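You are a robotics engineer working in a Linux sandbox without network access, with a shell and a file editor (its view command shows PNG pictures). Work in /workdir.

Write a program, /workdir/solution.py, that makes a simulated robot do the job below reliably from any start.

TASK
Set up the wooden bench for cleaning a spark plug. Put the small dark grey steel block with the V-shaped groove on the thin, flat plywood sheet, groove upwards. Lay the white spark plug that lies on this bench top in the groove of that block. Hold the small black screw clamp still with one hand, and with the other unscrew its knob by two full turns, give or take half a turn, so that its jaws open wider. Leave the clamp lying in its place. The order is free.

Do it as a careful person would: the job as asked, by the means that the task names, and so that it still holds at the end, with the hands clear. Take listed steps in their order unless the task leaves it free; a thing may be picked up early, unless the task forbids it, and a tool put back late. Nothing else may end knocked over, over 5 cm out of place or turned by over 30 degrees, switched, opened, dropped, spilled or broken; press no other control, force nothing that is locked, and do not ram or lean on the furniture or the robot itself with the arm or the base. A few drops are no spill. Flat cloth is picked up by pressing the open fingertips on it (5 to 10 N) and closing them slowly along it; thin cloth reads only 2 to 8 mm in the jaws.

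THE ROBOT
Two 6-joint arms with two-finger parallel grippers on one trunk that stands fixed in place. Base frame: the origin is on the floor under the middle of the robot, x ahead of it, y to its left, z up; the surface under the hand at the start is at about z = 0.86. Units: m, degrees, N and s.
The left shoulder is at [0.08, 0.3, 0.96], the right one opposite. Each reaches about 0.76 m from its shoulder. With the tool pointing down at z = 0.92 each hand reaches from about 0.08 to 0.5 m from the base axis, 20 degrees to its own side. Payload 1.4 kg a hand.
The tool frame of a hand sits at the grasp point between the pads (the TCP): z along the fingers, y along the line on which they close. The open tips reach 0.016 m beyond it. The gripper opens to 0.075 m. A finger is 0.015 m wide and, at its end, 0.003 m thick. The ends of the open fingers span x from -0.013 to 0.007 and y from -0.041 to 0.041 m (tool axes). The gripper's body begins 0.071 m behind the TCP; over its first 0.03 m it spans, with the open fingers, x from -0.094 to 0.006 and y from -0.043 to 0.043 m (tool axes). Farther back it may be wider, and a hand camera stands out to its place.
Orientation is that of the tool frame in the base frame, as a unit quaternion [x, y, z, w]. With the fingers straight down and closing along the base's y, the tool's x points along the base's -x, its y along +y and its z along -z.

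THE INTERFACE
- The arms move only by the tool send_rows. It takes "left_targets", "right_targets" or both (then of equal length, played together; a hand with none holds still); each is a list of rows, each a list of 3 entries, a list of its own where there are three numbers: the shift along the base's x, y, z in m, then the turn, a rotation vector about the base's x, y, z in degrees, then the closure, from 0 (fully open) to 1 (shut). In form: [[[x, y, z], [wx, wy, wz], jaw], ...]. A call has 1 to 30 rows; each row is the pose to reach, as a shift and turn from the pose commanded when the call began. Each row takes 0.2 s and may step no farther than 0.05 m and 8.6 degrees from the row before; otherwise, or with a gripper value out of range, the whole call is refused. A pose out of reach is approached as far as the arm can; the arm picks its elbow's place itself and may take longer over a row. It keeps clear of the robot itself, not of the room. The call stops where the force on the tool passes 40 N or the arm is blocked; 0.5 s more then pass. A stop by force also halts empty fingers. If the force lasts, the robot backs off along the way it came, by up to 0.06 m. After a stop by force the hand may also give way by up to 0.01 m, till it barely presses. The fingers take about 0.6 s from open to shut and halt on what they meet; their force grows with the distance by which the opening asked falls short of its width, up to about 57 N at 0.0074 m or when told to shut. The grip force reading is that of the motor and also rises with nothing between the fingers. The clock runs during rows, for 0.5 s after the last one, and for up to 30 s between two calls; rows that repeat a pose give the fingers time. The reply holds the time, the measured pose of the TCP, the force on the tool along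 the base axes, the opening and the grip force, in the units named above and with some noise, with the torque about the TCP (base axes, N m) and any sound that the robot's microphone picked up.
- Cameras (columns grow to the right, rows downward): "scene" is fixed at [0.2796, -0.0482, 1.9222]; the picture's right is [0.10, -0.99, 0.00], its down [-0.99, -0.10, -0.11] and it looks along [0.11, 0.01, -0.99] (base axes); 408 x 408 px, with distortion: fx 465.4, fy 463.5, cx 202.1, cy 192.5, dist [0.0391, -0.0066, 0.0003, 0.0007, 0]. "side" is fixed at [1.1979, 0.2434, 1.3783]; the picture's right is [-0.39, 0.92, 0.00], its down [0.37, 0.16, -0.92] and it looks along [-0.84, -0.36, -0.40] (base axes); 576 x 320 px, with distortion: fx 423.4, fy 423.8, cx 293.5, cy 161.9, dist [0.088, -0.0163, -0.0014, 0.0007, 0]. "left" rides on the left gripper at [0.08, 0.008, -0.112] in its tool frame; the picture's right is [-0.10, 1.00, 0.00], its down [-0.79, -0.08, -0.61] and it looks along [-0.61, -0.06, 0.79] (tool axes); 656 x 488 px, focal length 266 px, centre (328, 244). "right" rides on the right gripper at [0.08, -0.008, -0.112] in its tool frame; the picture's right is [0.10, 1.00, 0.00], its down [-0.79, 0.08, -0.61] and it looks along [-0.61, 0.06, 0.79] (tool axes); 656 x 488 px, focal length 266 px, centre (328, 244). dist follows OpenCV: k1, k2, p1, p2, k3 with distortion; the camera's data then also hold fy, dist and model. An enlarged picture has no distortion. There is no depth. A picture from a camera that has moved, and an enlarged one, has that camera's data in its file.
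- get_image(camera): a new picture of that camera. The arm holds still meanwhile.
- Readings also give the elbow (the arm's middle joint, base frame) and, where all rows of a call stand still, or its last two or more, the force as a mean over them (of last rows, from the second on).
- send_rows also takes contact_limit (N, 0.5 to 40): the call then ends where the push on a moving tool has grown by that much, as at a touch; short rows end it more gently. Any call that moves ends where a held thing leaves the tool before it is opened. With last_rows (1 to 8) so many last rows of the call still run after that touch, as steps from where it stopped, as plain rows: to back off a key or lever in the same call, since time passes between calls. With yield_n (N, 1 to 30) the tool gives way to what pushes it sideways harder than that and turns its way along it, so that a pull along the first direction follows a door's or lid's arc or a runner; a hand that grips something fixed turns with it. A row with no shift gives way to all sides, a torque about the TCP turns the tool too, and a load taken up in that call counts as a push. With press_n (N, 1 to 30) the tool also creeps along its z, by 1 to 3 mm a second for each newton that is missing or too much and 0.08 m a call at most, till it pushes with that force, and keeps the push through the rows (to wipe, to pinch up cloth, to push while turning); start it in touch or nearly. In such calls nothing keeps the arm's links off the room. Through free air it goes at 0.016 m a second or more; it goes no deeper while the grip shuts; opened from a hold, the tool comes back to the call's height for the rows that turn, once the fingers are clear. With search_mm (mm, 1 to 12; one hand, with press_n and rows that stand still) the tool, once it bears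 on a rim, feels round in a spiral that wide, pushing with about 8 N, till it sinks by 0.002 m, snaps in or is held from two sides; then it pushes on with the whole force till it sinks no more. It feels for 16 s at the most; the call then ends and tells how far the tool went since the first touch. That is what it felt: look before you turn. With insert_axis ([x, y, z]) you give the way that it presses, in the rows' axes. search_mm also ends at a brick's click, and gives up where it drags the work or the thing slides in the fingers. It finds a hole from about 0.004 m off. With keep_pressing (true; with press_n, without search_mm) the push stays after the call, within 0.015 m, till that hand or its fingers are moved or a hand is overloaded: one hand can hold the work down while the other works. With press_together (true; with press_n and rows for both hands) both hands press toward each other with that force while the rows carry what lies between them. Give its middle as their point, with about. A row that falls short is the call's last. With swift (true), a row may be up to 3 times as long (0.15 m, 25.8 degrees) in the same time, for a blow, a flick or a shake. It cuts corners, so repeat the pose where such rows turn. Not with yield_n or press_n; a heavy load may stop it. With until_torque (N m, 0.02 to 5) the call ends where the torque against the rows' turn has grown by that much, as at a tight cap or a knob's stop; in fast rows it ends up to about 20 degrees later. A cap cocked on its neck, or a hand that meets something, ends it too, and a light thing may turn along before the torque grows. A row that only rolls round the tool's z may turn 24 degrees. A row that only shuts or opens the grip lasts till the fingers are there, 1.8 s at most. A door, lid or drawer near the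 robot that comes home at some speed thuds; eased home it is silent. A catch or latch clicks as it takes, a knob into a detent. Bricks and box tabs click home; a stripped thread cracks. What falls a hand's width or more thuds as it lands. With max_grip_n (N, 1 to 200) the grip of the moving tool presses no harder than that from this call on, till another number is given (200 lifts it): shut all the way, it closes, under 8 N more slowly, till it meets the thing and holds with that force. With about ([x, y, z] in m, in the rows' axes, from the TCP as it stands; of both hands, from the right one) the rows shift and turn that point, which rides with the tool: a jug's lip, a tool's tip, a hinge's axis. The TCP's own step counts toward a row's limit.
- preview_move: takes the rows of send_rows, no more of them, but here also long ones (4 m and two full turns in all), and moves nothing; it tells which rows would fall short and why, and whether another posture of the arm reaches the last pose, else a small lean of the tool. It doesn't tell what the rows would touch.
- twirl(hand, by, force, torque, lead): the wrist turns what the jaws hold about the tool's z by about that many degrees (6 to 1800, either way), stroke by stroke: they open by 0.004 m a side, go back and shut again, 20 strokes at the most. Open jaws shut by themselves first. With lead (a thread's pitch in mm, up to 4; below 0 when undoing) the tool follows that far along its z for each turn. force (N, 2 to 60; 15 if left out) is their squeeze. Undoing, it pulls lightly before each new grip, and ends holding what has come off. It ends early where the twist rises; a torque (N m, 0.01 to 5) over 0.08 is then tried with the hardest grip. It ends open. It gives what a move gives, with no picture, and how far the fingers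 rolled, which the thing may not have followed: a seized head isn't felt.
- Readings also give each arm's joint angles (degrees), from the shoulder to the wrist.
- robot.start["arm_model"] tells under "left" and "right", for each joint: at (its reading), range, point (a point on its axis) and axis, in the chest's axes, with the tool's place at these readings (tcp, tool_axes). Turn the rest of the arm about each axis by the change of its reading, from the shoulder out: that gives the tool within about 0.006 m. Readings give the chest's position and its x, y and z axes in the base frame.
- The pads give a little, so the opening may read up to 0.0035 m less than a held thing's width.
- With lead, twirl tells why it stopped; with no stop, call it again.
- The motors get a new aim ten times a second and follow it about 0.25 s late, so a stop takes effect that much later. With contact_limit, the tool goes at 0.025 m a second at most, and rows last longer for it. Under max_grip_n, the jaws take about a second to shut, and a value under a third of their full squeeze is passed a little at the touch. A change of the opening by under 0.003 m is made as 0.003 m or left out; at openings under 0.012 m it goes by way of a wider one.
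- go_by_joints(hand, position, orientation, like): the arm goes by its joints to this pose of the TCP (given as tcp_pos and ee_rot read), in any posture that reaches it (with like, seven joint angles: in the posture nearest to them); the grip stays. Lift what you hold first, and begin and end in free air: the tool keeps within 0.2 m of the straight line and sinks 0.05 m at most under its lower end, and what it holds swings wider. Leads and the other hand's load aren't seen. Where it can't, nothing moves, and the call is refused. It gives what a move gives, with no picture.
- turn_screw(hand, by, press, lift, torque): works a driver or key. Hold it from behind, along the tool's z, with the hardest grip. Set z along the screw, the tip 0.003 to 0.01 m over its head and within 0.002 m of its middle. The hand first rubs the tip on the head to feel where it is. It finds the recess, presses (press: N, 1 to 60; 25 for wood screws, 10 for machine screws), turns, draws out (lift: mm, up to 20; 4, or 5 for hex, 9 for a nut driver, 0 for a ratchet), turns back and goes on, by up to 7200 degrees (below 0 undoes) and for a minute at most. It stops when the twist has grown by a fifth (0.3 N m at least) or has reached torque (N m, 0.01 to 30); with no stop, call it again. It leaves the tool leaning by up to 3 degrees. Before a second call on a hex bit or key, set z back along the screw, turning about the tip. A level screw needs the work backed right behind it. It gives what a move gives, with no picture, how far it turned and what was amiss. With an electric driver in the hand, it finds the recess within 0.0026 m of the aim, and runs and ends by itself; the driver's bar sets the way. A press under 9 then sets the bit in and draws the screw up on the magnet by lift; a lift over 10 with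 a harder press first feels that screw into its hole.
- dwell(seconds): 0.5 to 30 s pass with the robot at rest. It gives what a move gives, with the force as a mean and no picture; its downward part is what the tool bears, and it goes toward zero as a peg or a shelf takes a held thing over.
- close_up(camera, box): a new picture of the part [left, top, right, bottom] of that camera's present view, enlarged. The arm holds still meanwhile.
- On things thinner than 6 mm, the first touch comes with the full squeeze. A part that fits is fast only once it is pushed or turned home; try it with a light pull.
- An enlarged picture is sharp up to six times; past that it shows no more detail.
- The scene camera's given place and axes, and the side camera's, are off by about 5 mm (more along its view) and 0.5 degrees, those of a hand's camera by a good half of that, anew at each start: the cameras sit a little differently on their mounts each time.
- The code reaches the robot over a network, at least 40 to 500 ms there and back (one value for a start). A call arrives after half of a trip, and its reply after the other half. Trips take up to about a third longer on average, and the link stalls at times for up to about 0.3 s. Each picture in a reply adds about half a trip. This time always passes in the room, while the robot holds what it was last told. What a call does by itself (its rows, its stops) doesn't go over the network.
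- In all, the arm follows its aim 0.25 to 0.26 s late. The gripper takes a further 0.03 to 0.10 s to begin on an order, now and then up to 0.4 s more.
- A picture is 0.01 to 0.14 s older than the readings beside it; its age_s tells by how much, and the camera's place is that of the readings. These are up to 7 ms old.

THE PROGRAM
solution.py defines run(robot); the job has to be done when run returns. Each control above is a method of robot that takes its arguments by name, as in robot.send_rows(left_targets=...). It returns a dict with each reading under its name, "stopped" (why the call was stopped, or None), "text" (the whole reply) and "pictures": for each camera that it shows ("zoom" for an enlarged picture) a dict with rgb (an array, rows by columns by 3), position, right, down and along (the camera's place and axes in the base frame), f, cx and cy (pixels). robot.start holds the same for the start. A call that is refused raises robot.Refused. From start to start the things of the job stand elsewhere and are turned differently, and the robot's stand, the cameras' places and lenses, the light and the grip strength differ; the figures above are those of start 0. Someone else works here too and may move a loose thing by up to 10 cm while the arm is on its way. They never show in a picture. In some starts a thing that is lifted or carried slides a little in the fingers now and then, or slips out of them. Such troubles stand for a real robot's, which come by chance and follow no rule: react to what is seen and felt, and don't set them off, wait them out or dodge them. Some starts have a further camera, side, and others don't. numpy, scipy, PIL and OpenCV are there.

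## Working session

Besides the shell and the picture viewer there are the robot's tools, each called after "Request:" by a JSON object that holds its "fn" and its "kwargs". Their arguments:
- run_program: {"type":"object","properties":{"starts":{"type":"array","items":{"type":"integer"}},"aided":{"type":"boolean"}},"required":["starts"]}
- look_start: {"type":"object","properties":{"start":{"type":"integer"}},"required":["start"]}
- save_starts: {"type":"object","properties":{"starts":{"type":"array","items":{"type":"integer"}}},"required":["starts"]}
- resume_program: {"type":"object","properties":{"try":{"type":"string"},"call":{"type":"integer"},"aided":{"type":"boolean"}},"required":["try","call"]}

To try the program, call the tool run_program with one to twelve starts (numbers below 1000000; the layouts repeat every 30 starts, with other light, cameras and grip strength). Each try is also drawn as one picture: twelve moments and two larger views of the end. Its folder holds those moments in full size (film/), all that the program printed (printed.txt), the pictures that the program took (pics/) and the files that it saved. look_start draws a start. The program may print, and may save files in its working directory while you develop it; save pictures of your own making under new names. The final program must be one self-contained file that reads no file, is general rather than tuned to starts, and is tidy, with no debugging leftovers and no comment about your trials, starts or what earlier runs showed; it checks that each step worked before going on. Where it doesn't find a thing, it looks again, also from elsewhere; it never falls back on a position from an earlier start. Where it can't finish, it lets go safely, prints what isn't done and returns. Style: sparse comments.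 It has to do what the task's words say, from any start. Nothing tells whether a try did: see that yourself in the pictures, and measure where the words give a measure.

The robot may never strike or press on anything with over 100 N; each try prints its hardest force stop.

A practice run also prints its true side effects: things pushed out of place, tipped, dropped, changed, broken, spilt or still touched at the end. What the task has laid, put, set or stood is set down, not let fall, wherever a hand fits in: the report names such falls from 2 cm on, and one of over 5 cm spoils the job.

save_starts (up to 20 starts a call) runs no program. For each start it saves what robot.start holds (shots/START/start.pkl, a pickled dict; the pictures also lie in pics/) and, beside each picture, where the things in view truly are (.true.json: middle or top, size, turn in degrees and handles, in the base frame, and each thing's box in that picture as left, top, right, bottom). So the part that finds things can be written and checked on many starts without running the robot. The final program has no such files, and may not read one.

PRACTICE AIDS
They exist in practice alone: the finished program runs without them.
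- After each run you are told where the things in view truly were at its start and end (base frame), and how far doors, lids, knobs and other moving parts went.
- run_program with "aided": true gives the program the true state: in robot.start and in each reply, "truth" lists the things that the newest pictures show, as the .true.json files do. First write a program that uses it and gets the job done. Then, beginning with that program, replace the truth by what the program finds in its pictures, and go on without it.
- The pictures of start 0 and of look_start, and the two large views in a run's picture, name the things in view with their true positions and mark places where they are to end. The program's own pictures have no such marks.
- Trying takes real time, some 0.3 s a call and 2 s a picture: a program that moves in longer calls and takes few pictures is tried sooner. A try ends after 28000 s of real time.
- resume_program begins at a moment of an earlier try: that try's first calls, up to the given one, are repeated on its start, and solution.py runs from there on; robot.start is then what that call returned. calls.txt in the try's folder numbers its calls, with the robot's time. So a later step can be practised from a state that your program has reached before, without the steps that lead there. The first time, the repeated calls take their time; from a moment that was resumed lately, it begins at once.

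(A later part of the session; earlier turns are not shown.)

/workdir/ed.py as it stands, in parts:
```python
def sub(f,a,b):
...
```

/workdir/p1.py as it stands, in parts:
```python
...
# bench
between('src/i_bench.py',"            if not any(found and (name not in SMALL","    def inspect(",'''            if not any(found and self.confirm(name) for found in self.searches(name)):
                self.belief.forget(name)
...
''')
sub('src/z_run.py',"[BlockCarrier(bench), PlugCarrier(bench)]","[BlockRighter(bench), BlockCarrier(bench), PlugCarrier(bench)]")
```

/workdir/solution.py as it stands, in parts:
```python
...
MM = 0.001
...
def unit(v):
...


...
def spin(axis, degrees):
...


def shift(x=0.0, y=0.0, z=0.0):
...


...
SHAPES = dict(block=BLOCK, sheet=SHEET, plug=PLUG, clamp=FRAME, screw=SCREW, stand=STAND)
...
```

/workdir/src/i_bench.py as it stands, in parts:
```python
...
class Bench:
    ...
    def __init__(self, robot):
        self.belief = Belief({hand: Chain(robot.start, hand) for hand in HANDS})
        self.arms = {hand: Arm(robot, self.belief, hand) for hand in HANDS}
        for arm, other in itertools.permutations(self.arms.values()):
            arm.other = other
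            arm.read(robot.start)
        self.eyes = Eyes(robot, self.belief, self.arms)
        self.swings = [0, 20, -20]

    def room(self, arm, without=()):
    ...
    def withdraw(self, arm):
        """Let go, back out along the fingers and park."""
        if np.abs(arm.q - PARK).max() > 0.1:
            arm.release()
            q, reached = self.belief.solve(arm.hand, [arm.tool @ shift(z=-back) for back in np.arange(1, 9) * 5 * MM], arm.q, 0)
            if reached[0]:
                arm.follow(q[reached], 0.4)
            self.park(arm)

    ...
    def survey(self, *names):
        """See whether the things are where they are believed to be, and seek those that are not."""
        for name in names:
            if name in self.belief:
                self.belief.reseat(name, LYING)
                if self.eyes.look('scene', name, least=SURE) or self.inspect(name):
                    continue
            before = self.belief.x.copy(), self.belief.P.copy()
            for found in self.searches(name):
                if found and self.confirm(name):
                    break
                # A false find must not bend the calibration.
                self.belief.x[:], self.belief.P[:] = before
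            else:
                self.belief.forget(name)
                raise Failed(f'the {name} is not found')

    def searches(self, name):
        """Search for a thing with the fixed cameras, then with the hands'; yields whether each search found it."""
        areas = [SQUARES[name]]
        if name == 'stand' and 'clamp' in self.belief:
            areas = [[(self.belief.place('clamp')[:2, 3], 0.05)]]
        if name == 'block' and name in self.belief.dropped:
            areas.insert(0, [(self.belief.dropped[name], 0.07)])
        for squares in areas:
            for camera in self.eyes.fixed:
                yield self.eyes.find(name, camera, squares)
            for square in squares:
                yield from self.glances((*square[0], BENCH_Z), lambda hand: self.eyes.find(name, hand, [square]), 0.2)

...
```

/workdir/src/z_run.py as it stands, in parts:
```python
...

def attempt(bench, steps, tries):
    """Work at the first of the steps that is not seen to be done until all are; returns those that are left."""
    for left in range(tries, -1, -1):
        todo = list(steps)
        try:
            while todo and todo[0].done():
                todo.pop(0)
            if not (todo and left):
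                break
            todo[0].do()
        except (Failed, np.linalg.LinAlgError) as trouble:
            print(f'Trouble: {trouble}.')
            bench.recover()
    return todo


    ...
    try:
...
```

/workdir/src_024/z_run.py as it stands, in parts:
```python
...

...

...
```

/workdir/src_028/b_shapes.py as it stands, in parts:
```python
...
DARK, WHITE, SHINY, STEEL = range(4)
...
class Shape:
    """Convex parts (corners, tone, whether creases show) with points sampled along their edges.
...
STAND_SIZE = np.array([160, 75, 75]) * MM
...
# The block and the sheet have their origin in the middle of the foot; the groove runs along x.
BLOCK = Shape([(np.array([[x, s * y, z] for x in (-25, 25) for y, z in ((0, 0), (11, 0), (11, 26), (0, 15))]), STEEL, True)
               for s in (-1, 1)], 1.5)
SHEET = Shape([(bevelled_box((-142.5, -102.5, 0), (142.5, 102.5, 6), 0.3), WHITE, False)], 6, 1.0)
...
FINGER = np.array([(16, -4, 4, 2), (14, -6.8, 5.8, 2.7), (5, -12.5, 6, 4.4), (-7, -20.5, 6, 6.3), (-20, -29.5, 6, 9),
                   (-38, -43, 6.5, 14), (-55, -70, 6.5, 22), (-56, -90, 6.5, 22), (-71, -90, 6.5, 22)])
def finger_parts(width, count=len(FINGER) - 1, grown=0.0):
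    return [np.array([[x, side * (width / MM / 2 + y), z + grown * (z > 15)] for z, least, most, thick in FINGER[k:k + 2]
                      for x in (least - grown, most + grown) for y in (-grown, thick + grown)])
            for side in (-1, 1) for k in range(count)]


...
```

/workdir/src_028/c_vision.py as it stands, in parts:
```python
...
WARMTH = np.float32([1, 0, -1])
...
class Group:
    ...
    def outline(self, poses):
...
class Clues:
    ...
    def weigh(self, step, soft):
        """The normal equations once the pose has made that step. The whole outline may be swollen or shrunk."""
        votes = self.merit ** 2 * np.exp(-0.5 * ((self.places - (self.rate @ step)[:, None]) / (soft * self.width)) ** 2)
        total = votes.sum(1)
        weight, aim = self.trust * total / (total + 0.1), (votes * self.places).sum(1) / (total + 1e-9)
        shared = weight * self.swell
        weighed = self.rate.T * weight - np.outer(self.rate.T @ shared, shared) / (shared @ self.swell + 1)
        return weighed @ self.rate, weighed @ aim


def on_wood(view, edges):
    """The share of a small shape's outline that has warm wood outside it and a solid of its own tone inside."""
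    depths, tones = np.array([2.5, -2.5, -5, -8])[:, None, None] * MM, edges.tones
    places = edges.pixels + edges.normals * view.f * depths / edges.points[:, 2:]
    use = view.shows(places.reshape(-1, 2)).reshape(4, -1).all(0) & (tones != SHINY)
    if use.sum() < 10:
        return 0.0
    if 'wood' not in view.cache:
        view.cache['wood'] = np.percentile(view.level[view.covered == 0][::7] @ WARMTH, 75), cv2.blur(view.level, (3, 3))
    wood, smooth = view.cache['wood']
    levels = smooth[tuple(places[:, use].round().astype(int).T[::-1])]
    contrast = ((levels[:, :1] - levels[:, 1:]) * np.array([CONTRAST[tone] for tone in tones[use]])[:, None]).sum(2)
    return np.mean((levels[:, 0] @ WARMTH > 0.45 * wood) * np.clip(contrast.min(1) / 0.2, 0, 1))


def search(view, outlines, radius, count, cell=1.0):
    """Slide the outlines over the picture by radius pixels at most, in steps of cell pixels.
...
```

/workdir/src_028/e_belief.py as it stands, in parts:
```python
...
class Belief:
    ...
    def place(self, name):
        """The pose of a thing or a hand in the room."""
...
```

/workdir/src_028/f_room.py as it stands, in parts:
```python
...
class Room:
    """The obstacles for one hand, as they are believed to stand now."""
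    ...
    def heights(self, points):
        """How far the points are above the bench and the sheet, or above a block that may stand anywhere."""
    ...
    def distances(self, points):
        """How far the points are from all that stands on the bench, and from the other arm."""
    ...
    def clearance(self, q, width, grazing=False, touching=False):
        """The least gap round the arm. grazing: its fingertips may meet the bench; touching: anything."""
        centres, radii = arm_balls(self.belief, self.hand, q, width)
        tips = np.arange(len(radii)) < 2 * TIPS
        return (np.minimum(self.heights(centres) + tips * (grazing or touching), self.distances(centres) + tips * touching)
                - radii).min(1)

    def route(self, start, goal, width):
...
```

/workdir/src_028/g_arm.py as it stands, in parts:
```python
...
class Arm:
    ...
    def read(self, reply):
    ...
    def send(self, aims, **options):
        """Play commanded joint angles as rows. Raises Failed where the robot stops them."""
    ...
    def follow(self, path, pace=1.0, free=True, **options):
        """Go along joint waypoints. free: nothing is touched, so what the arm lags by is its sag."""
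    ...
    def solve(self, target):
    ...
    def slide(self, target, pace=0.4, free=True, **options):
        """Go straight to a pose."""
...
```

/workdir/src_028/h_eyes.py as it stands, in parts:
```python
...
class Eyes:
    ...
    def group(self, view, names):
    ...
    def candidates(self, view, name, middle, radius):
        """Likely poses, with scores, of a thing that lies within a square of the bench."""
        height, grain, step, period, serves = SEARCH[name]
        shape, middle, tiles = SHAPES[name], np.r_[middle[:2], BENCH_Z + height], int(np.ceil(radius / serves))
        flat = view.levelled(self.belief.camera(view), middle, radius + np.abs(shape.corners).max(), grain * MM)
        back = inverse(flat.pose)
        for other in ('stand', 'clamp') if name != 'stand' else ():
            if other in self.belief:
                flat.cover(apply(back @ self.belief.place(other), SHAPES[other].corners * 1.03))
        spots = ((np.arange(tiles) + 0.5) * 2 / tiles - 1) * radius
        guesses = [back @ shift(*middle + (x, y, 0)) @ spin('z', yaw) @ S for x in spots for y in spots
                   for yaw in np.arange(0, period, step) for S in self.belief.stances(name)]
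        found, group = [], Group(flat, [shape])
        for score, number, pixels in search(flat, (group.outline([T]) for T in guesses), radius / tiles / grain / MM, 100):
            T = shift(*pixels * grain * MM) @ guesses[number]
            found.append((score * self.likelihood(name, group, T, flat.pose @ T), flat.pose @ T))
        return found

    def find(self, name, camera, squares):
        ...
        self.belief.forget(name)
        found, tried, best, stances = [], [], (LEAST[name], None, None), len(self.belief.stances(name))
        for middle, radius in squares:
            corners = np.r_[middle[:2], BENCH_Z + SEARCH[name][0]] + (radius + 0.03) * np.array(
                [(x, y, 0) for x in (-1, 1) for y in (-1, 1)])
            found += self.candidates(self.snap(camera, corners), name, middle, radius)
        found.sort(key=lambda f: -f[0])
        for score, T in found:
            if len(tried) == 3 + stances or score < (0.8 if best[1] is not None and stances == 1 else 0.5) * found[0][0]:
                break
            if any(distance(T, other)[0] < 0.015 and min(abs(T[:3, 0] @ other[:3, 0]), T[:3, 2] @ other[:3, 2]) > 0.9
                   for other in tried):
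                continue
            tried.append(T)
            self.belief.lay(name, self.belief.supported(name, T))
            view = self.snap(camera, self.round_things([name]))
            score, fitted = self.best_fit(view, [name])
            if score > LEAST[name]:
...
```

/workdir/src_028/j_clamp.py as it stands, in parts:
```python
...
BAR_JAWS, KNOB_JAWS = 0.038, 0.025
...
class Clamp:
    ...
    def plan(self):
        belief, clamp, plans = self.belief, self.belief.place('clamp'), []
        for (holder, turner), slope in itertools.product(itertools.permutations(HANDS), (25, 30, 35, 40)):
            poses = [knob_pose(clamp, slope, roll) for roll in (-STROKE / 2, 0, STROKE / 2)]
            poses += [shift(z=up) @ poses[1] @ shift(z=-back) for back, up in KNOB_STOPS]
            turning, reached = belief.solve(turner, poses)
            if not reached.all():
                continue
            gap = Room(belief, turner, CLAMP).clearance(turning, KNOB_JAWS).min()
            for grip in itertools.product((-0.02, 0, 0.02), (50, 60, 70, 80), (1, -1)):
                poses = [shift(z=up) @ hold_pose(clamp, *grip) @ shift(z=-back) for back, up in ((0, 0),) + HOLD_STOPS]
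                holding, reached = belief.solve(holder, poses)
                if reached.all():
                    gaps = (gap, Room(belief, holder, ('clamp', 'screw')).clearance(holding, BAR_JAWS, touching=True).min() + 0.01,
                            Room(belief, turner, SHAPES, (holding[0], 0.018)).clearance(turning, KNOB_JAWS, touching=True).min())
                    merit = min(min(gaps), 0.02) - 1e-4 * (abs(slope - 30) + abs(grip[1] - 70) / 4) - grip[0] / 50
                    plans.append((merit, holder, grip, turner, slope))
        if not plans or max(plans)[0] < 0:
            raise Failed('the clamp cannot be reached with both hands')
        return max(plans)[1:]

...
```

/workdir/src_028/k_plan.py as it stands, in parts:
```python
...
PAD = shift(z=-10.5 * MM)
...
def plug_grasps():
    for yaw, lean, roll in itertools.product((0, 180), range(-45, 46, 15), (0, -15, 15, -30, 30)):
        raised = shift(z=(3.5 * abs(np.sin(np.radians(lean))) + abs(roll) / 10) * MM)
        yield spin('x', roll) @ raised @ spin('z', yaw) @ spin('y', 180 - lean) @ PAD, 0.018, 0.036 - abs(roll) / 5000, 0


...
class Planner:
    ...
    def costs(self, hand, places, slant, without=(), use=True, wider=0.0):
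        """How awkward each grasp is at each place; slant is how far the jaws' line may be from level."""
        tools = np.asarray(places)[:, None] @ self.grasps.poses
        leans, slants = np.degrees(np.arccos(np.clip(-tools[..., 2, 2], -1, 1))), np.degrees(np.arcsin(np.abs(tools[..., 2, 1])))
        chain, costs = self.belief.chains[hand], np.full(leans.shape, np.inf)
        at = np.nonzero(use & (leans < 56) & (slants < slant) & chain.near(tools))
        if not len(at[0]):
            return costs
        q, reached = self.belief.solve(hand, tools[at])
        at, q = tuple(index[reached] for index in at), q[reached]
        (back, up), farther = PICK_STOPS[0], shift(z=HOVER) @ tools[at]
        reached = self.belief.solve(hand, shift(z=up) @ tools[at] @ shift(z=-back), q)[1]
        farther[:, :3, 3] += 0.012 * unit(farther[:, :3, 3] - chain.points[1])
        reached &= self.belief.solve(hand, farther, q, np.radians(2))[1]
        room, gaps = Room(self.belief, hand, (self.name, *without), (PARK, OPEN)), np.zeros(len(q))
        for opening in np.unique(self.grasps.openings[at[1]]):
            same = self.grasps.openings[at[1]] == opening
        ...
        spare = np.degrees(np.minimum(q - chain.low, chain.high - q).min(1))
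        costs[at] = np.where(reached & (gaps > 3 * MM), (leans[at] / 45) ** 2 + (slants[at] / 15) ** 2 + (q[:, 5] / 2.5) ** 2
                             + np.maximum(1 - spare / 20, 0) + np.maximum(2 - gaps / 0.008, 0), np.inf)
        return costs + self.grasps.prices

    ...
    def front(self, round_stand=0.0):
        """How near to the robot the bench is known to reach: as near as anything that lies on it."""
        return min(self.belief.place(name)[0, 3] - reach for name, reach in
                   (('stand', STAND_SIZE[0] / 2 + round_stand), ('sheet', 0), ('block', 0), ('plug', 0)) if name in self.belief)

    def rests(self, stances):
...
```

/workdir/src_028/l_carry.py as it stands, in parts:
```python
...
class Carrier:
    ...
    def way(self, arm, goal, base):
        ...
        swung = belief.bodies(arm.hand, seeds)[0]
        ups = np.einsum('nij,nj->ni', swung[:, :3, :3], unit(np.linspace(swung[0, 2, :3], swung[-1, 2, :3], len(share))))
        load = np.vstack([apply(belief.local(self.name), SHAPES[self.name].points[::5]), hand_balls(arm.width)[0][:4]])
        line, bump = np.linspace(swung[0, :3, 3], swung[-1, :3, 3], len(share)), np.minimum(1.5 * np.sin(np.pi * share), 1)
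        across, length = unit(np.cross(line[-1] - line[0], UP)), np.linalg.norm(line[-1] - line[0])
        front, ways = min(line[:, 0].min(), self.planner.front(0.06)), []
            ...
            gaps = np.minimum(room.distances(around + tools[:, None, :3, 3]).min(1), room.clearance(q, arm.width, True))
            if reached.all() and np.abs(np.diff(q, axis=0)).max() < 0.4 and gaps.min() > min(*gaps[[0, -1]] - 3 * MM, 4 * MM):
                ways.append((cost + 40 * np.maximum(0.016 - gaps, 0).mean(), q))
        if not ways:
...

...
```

View /workdir/runs/028_start104/film.png

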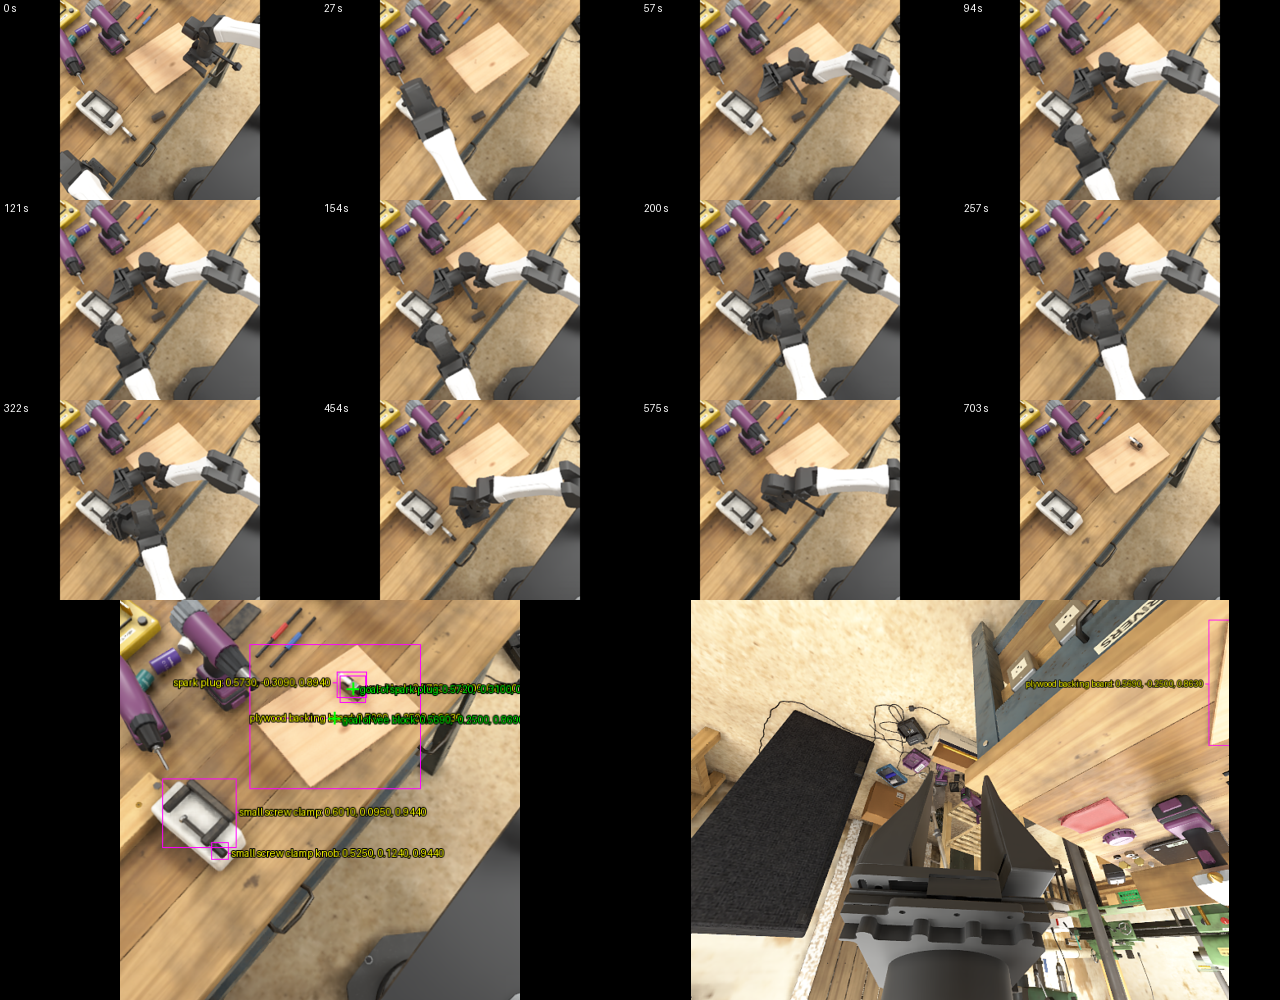

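```bash
cd /workdir && python - <<'E'
from ed import sub
sub('src/i_bench.py','''                    continue
            before = self''','''                    continue
                self.missed[name] = self.belief.place(name)[:2, 3]
            before = self''')
sub('src/i_bench.py','''        self.swings = [0, 20, -20]
''','''        self.swings, self.missed = [0, 20, -20], {}
''')
sub('src/i_bench.py','''        for squares in areas:
''','''        if name in self.missed:
            areas.append([(self.missed[name], 0.11)])
        for squares in areas:
''')
sub('src/z_run.py','''        except (Failed, np.linalg.LinAlgError) as trouble:
''','''        except Exception as trouble:  # Whatever goes wrong, the hands let go and get clear.
''')
E
cat src/[a-z]_*.py > /tmp/final.py
python - <<'E'
import ast,re,collections
s=open('/tmp/final.py').read();t=ast.parse(s)
words=collections.Counter(re.findall(r'[A-Za-z_]\w*',re.sub(r'#.*','',s)))
defs=set()
for n in ast.walk(t):
    if isinstance(n,(ast.FunctionDef,ast.ClassDef)): defs.add(n.name)
    if isinstance(n,ast.Name) and isinstance(n.ctx,ast.Store): defs.add(n.id)
    if isinstance(n,ast.Attribute) and isinstance(n.ctx,ast.Store): defs.add(n.attr)
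print('once:',[d for d in defs if words[d]<2])
for f in ast.walk(t):
    if isinstance(f,ast.FunctionDef):
        loads={n.id for n in ast.walk(f) if isinstance(n,ast.Name) and isinstance(n.ctx,ast.Load)}
        st={n.id for n in ast.walk(f) if isinstance(n,ast.Name) and isinstance(n.ctx,ast.Store)}|{a.arg for a in f.args.args}
        u=st-loads-{'_','self'}
        if u: print(f.name,u)
attrs={n.attr for n in ast.walk(t) if isinstance(n,ast.Attribute) and isinstance(n.ctx,ast.Load)}
print('attrs never read:',{n.attr for n in ast.walk(t) if isinstance(n,ast.Attribute) and isinstance(n.ctx,ast.Store)}-attrs)
E
awk 'length>120{print FILENAME":"FNR": "length}' src/*.py; python -m pyflakes /tmp/final.py 2>&1 | head -3; grep -n "options" src/*.py
```

```text
once: ['run', '__contains__', 'widths', '__getitem__']
attrs never read: set()
src/b_shapes.py:86: 123
src/b_shapes.py:125: 121
src/c_vision.py:180: 121
src/c_vision.py:196: 121
src/f_room.py:79: 123
src/h_eyes.py:137: 123
src/h_eyes.py:152: 121
src/i_bench.py:41: 128
src/j_clamp.py:44: 131
src/j_clamp.py:45: 129
src/k_plan.py:43: 121
src/k_plan.py:76: 129
src/k_plan.py:92: 125
src/k_plan.py:112: 128
src/l_carry.py:81: 121
src/l_carry.py:83: 123
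src/l_carry.py:98: 126
python3.13: No module named pyflakes
src/g_arm.py:52:    def send(self, aims, **options):
src/g_arm.py:60:                reply = self.robot.send_rows(**{f'{self.hand}_targets': rows}, **options)
src/g_arm.py:71:    def follow(self, path, pace=1.0, free=True, **options):
src/g_arm.py:80:        self.send(np.array(aims + aims[-1:] * 3), **options)
src/g_arm.py:90:    def slide(self, target, pace=0.4, free=True, **options):
src/g_arm.py:93:        self.follow(self.solve([nudged(self.tool, s * step) for s in np.linspace(0, 1, 7)[1:]]), pace, free, **options)
```

```bash
cd /workdir && python - <<'E'
from ed import sub
sub('src/g_arm.py','def follow(self, path, pace=1.0, free=True, **options):','def follow(self, path, pace=1.0, free=True):')
sub('src/g_arm.py','self.send(np.array(aims + aims[-1:] * 3), **options)','self.send(np.array(aims + aims[-1:] * 3))')
sub('src/g_arm.py','def slide(self, target, pace=0.4, free=True, **options):','def slide(self, target, pace=0.4, free=True):')
sub('src/g_arm.py','pace, free, **options)','pace, free)')
E
cat src/[a-z]_*.py > /tmp/before.py
python - <<'E'
from ed import sub
sub('src/b_shapes.py','''BLOCK = Shape([(np.array([[x, s * y, z] for x in (-25, 25) for y, z in ((0, 0), (11, 0), (11, 26), (0, 15))]), STEEL, True)
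               for s in (-1, 1)], 1.5)''','''BLOCK = Shape([(np.array([[x, s * y, z] for x in (-25, 25) for y, z in ((0, 0), (11, 0), (11, 26), (0, 15))]),
                STEEL, True) for s in (-1, 1)], 1.5)''')
sub('src/b_shapes.py','''    return [np.array([[x, side * (width / MM / 2 + y), z + grown * (z > 15)] for z, least, most, thick in FINGER[k:k + 2]
''','''    return [np.array([[x, side * (width / MM / 2 + y), z + grown * (z > 15)]
                      for z, least, most, thick in FINGER[k:k + 2]
''')
sub('src/c_vision.py','''        votes = self.merit ** 2 * np.exp(-0.5 * ((self.places - (self.rate @ step)[:, None]) / (soft * self.width)) ** 2)
''','''        misses = self.places - (self.rate @ step)[:, None]
        votes = self.merit ** 2 * np.exp(-0.5 * (misses / (soft * self.width)) ** 2)
''')
sub('src/c_vision.py','''        view.cache['wood'] = np.percentile(view.level[view.covered == 0][::7] @ WARMTH, 75), cv2.blur(view.level, (3, 3))
''','''        view.cache['wood'] = (np.percentile(view.level[view.covered == 0][::7] @ WARMTH, 75),
                              cv2.blur(view.level, (3, 3)))
''')
sub('src/f_room.py','''        return (np.minimum(self.heights(centres) + tips * (grazing or touching), self.distances(centres) + tips * touching)
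                - radii).min(1)
''','''        return (np.minimum(self.heights(centres) + tips * (grazing or touching),
                           self.distances(centres) + tips * touching) - radii).min(1)
''')
sub('src/h_eyes.py','''        for score, number, pixels in search(flat, (group.outline([T]) for T in guesses), radius / tiles / grain / MM, 100):
''','''        outlines = (group.outline([T]) for T in guesses)
        for score, number, pixels in search(flat, outlines, radius / tiles / grain / MM, 100):
''')
sub('src/h_eyes.py','''            if len(tried) == 3 + stances or score < (0.8 if best[1] is not None and stances == 1 else 0.5) * found[0][0]:
''','''            share = 0.8 if best[1] is not None and stances == 1 else 0.5
            if len(tried) == 3 + stances or score < share * found[0][0]:
''')
sub('src/i_bench.py','''            q, reached = self.belief.solve(arm.hand, [arm.tool @ shift(z=-back) for back in np.arange(1, 9) * 5 * MM], arm.q, 0)
''','''            way = [arm.tool @ shift(z=-back) for back in np.arange(1, 9) * 5 * MM]
            q, reached = self.belief.solve(arm.hand, way, arm.q, 0)
''')
sub('src/j_clamp.py','''                    gaps = (gap, Room(belief, holder, ('clamp', 'screw')).clearance(holding, BAR_JAWS, touching=True).min() + 0.01,
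                            Room(belief, turner, SHAPES, (holding[0], 0.018)).clearance(turning, KNOB_JAWS, touching=True).min())
''','''                    around = Room(belief, holder, ('clamp', 'screw'))
                    between = Room(belief, turner, SHAPES, (holding[0], 0.018))
                    gaps = (gap, around.clearance(holding, BAR_JAWS, touching=True).min() + 0.01,
                            between.clearance(turning, KNOB_JAWS, touching=True).min())
''')
sub('src/k_plan.py','''        yield spin('x', roll) @ raised @ spin('z', yaw) @ spin('y', 180 - lean) @ PAD, 0.018, 0.036 - abs(roll) / 5000, 0
''','''        tool = spin('x', roll) @ raised @ spin('z', yaw) @ spin('y', 180 - lean) @ PAD
        yield tool, 0.018, 0.036 - abs(roll) / 5000, 0
''')
sub('src/k_plan.py','''        leans, slants = np.degrees(np.arccos(np.clip(-tools[..., 2, 2], -1, 1))), np.degrees(np.arcsin(np.abs(tools[..., 2, 1])))
''','''        leans = np.degrees(np.arccos(np.clip(-tools[..., 2, 2], -1, 1)))
        slants = np.degrees(np.arcsin(np.abs(tools[..., 2, 1])))
''')
sub('src/k_plan.py','''        costs[at] = np.where(reached & (gaps > 3 * MM), (leans[at] / 45) ** 2 + (slants[at] / 15) ** 2 + (q[:, 5] / 2.5) ** 2
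                             + np.maximum(1 - spare / 20, 0) + np.maximum(2 - gaps / 0.008, 0), np.inf)
''','''        awkward = ((leans[at] / 45) ** 2 + (slants[at] / 15) ** 2 + (q[:, 5] / 2.5) ** 2
                   + np.maximum(1 - spare / 20, 0) + np.maximum(2 - gaps / 0.008, 0))
        costs[at] = np.where(reached & (gaps > 3 * MM), awkward, np.inf)
''')
sub('src/k_plan.py','''        return min(self.belief.place(name)[0, 3] - reach for name, reach in
                   (('stand', STAND_SIZE[0] / 2 + round_stand), ('sheet', 0), ('block', 0), ('plug', 0)) if name in self.belief)
''','''        reaches = dict(stand=STAND_SIZE[0] / 2 + round_stand, sheet=0, block=0, plug=0)
        return min(self.belief.place(name)[0, 3] - reach for name, reach in reaches.items() if name in self.belief)
''')
sub('src/l_carry.py','''        ups = np.einsum('nij,nj->ni', swung[:, :3, :3], unit(np.linspace(swung[0, 2, :3], swung[-1, 2, :3], len(share))))
''','''        ups = unit(np.linspace(swung[0, 2, :3], swung[-1, 2, :3], len(share)))
        ups = np.einsum('nij,nj->ni', swung[:, :3, :3], ups)
''')
sub('src/l_carry.py','''        line, bump = np.linspace(swung[0, :3, 3], swung[-1, :3, 3], len(share)), np.minimum(1.5 * np.sin(np.pi * share), 1)
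''','''        line = np.linspace(swung[0, :3, 3], swung[-1, :3, 3], len(share))
        bump = np.minimum(1.5 * np.sin(np.pi * share), 1)
''')
sub('src/l_carry.py','''            if reached.all() and np.abs(np.diff(q, axis=0)).max() < 0.4 and gaps.min() > min(*gaps[[0, -1]] - 3 * MM, 4 * MM):
''','''            smooth = np.abs(np.diff(q, axis=0)).max() < 0.4
            if reached.all() and smooth and gaps.min() > min(*gaps[[0, -1]] - 3 * MM, 4 * MM):
''')
E
cat src/[a-z]_*.py > solution.py; python -m py_compile solution.py && awk 'length>120{print FNR": "length}' solution.py; wc -l solution.py; grep -n -i "print\|open(\|start \|trial\|debug\|todo" solution.py | cut -c1-160; echo; grep -n "^\s*#\|  # " solution.py | grep -v -- "-----" | cut -c1-150; diff /tmp/before.py solution.py | grep -c '^>'
```

```text
1814 solution.py
516:        todo = np.arange(len(q))
518:            T, points, axes = self.forward(q[todo])
519:            twist = Rotation.from_matrix(targets[todo, :3, :3] @ T[:, :3, :3].transpose(0, 2, 1)).as_rotvec()
520:            miss = np.c_[targets[todo, :3, 3] - T[:, :3, 3], 0.2 * twist]
523:            todo = todo[far]
524:            if not len(todo):
528:            q[todo] = np.clip(q[todo] + step, self.low + offset + margin, self.high + offset - margin)
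530:        reached[todo] = False
640:        """Start anew with a thing, at a pose in its parent's axes."""
667:        upright = self.slots[name].start + np.arange(2, 5)
822:        """Joint waypoints from start to goal through free air (two random trees that meet)."""
1522:        """For each start the cheapest direct move to one of the goals, which have their own prices."""
1792:        todo = list(steps)
1794:            while todo and todo[0].done():
1795:                todo.pop(0)
1796:            if not (todo and left):
1798:            todo[0].do()
1800:            print(f'Trouble: {trouble}.')
1802:    return todo
1814:    print('Not done: ' + '; '.join(undone) + '.' if undone else 'The bench is set up.')

160:        # Steel looks grey where it faces up; its other faces mirror the bench.
179:# The block and the sheet have their origin in the middle of the foot; the groove runs along x.
183:# The plug has its origin in the middle of the hexagon; x points to the terminal.
188:# The clamp has its origin in the middle of the frame; the knob is at -x.
204:# The block rests upright, on a side, on an end or upside down. Tipped back, it settles nearer to upright.
213:# A finger's cross-sections in the tool's axes: z, least x, greatest x, thickness.
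232:# How much an edge counts even if it lacks the contrast that its tone has against wood.
484:        # With a nearly straight elbow the joints' friction reads as a large force on the tool.
742:# Balls that fill a finger (z, the x of each, offset from the pad, radius) and the rest of a hand, in mm.
789:        # Tall tools stand along the back of the bench and lean over it; the robot's own shelf is behind.
986:# For each thing: its origin's height over the bench, the search's grain (mm), its step of yaw, the yaw
987:# after which the thing looks the same, and how far (m) one perspective of it serves.
1160:# The squares of the bench (middle, radius) that are searched for each thing.
1225:                # A false find must not bend the calibration.
1428:# High enough to clear the sheet even if the thing slides down in the fingers, low enough for a fall to be harmless.
1430:# How far askew the jaws may come to a thing; they turn it square as they shut.
1450:        # Held by its ends, the block is more apt to topple if it slips.
1453:        # By the near end, for a block that stands far back or close to something.
1457:    # Between foot and rims, for a block that has toppled.
1470:# The turns that leave a thing as good as before.
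1472:# Where the plug may lie in the block's axes: far enough back that the groove would catch its white end.
1645:        # In the groove, the fingertips have to close above the block's rims.
1728:        # Over the groove the fingertips would land on the block's rims before the plug is pressed in.
1799:        except Exception as trouble:  # Whatever goes wrong, the hands let go and get clear.
35
```

```bash
cd /workdir && cp solution.py final_029.py && cp -r src src_029 && diff /tmp/before.py solution.py | grep '^>' | cut -c1-130 | head -40
```

```text
> BLOCK = Shape([(np.array([[x, s * y, z] for x in (-25, 25) for y, z in ((0, 0), (11, 0), (11, 26), (0, 15))]),
>                 STEEL, True) for s in (-1, 1)], 1.5)
>     return [np.array([[x, side * (width / MM / 2 + y), z + grown * (z > 15)]
>                       for z, least, most, thick in FINGER[k:k + 2]
>         misses = self.places - (self.rate @ step)[:, None]
>         votes = self.merit ** 2 * np.exp(-0.5 * (misses / (soft * self.width)) ** 2)
>         view.cache['wood'] = (np.percentile(view.level[view.covered == 0][::7] @ WARMTH, 75),
>                               cv2.blur(view.level, (3, 3)))
>         return (np.minimum(self.heights(centres) + tips * (grazing or touching),
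>                            self.distances(centres) + tips * touching) - radii).min(1)
>         outlines = (group.outline([T]) for T in guesses)
>         for score, number, pixels in search(flat, outlines, radius / tiles / grain / MM, 100):
>             share = 0.8 if best[1] is not None and stances == 1 else 0.5
>             if len(tried) == 3 + stances or score < share * found[0][0]:
>             way = [arm.tool @ shift(z=-back) for back in np.arange(1, 9) * 5 * MM]
>             q, reached = self.belief.solve(arm.hand, way, arm.q, 0)
>                     around = Room(belief, holder, ('clamp', 'screw'))
>                     between = Room(belief, turner, SHAPES, (holding[0], 0.018))
>                     gaps = (gap, around.clearance(holding, BAR_JAWS, touching=True).min() + 0.01,
>                             between.clearance(turning, KNOB_JAWS, touching=True).min())
>         tool = spin('x', roll) @ raised @ spin('z', yaw) @ spin('y', 180 - lean) @ PAD
>         yield tool, 0.018, 0.036 - abs(roll) / 5000, 0
>         leans = np.degrees(np.arccos(np.clip(-tools[..., 2, 2], -1, 1)))
>         slants = np.degrees(np.arcsin(np.abs(tools[..., 2, 1])))
>         awkward = ((leans[at] / 45) ** 2 + (slants[at] / 15) ** 2 + (q[:, 5] / 2.5) ** 2
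>                    + np.maximum(1 - spare / 20, 0) + np.maximum(2 - gaps / 0.008, 0))
>         costs[at] = np.where(reached & (gaps > 3 * MM), awkward, np.inf)
>         reaches = dict(stand=STAND_SIZE[0] / 2 + round_stand, sheet=0, block=0, plug=0)
>         return min(self.belief.place(name)[0, 3] - reach for name, reach in reaches.items() if name in self.belief)
>         ups = unit(np.linspace(swung[0, 2, :3], swung[-1, 2, :3], len(share)))
>         ups = np.einsum('nij,nj->ni', swung[:, :3, :3], ups)
>         line = np.linspace(swung[0, :3, 3], swung[-1, :3, 3], len(share))
>         bump = np.minimum(1.5 * np.sin(np.pi * share), 1)
>             smooth = np.abs(np.diff(q, axis=0)).max() < 0.4
>             if reached.all() and smooth and gaps.min() > min(*gaps[[0, -1]] - 3 * MM, 4 * MM):
```

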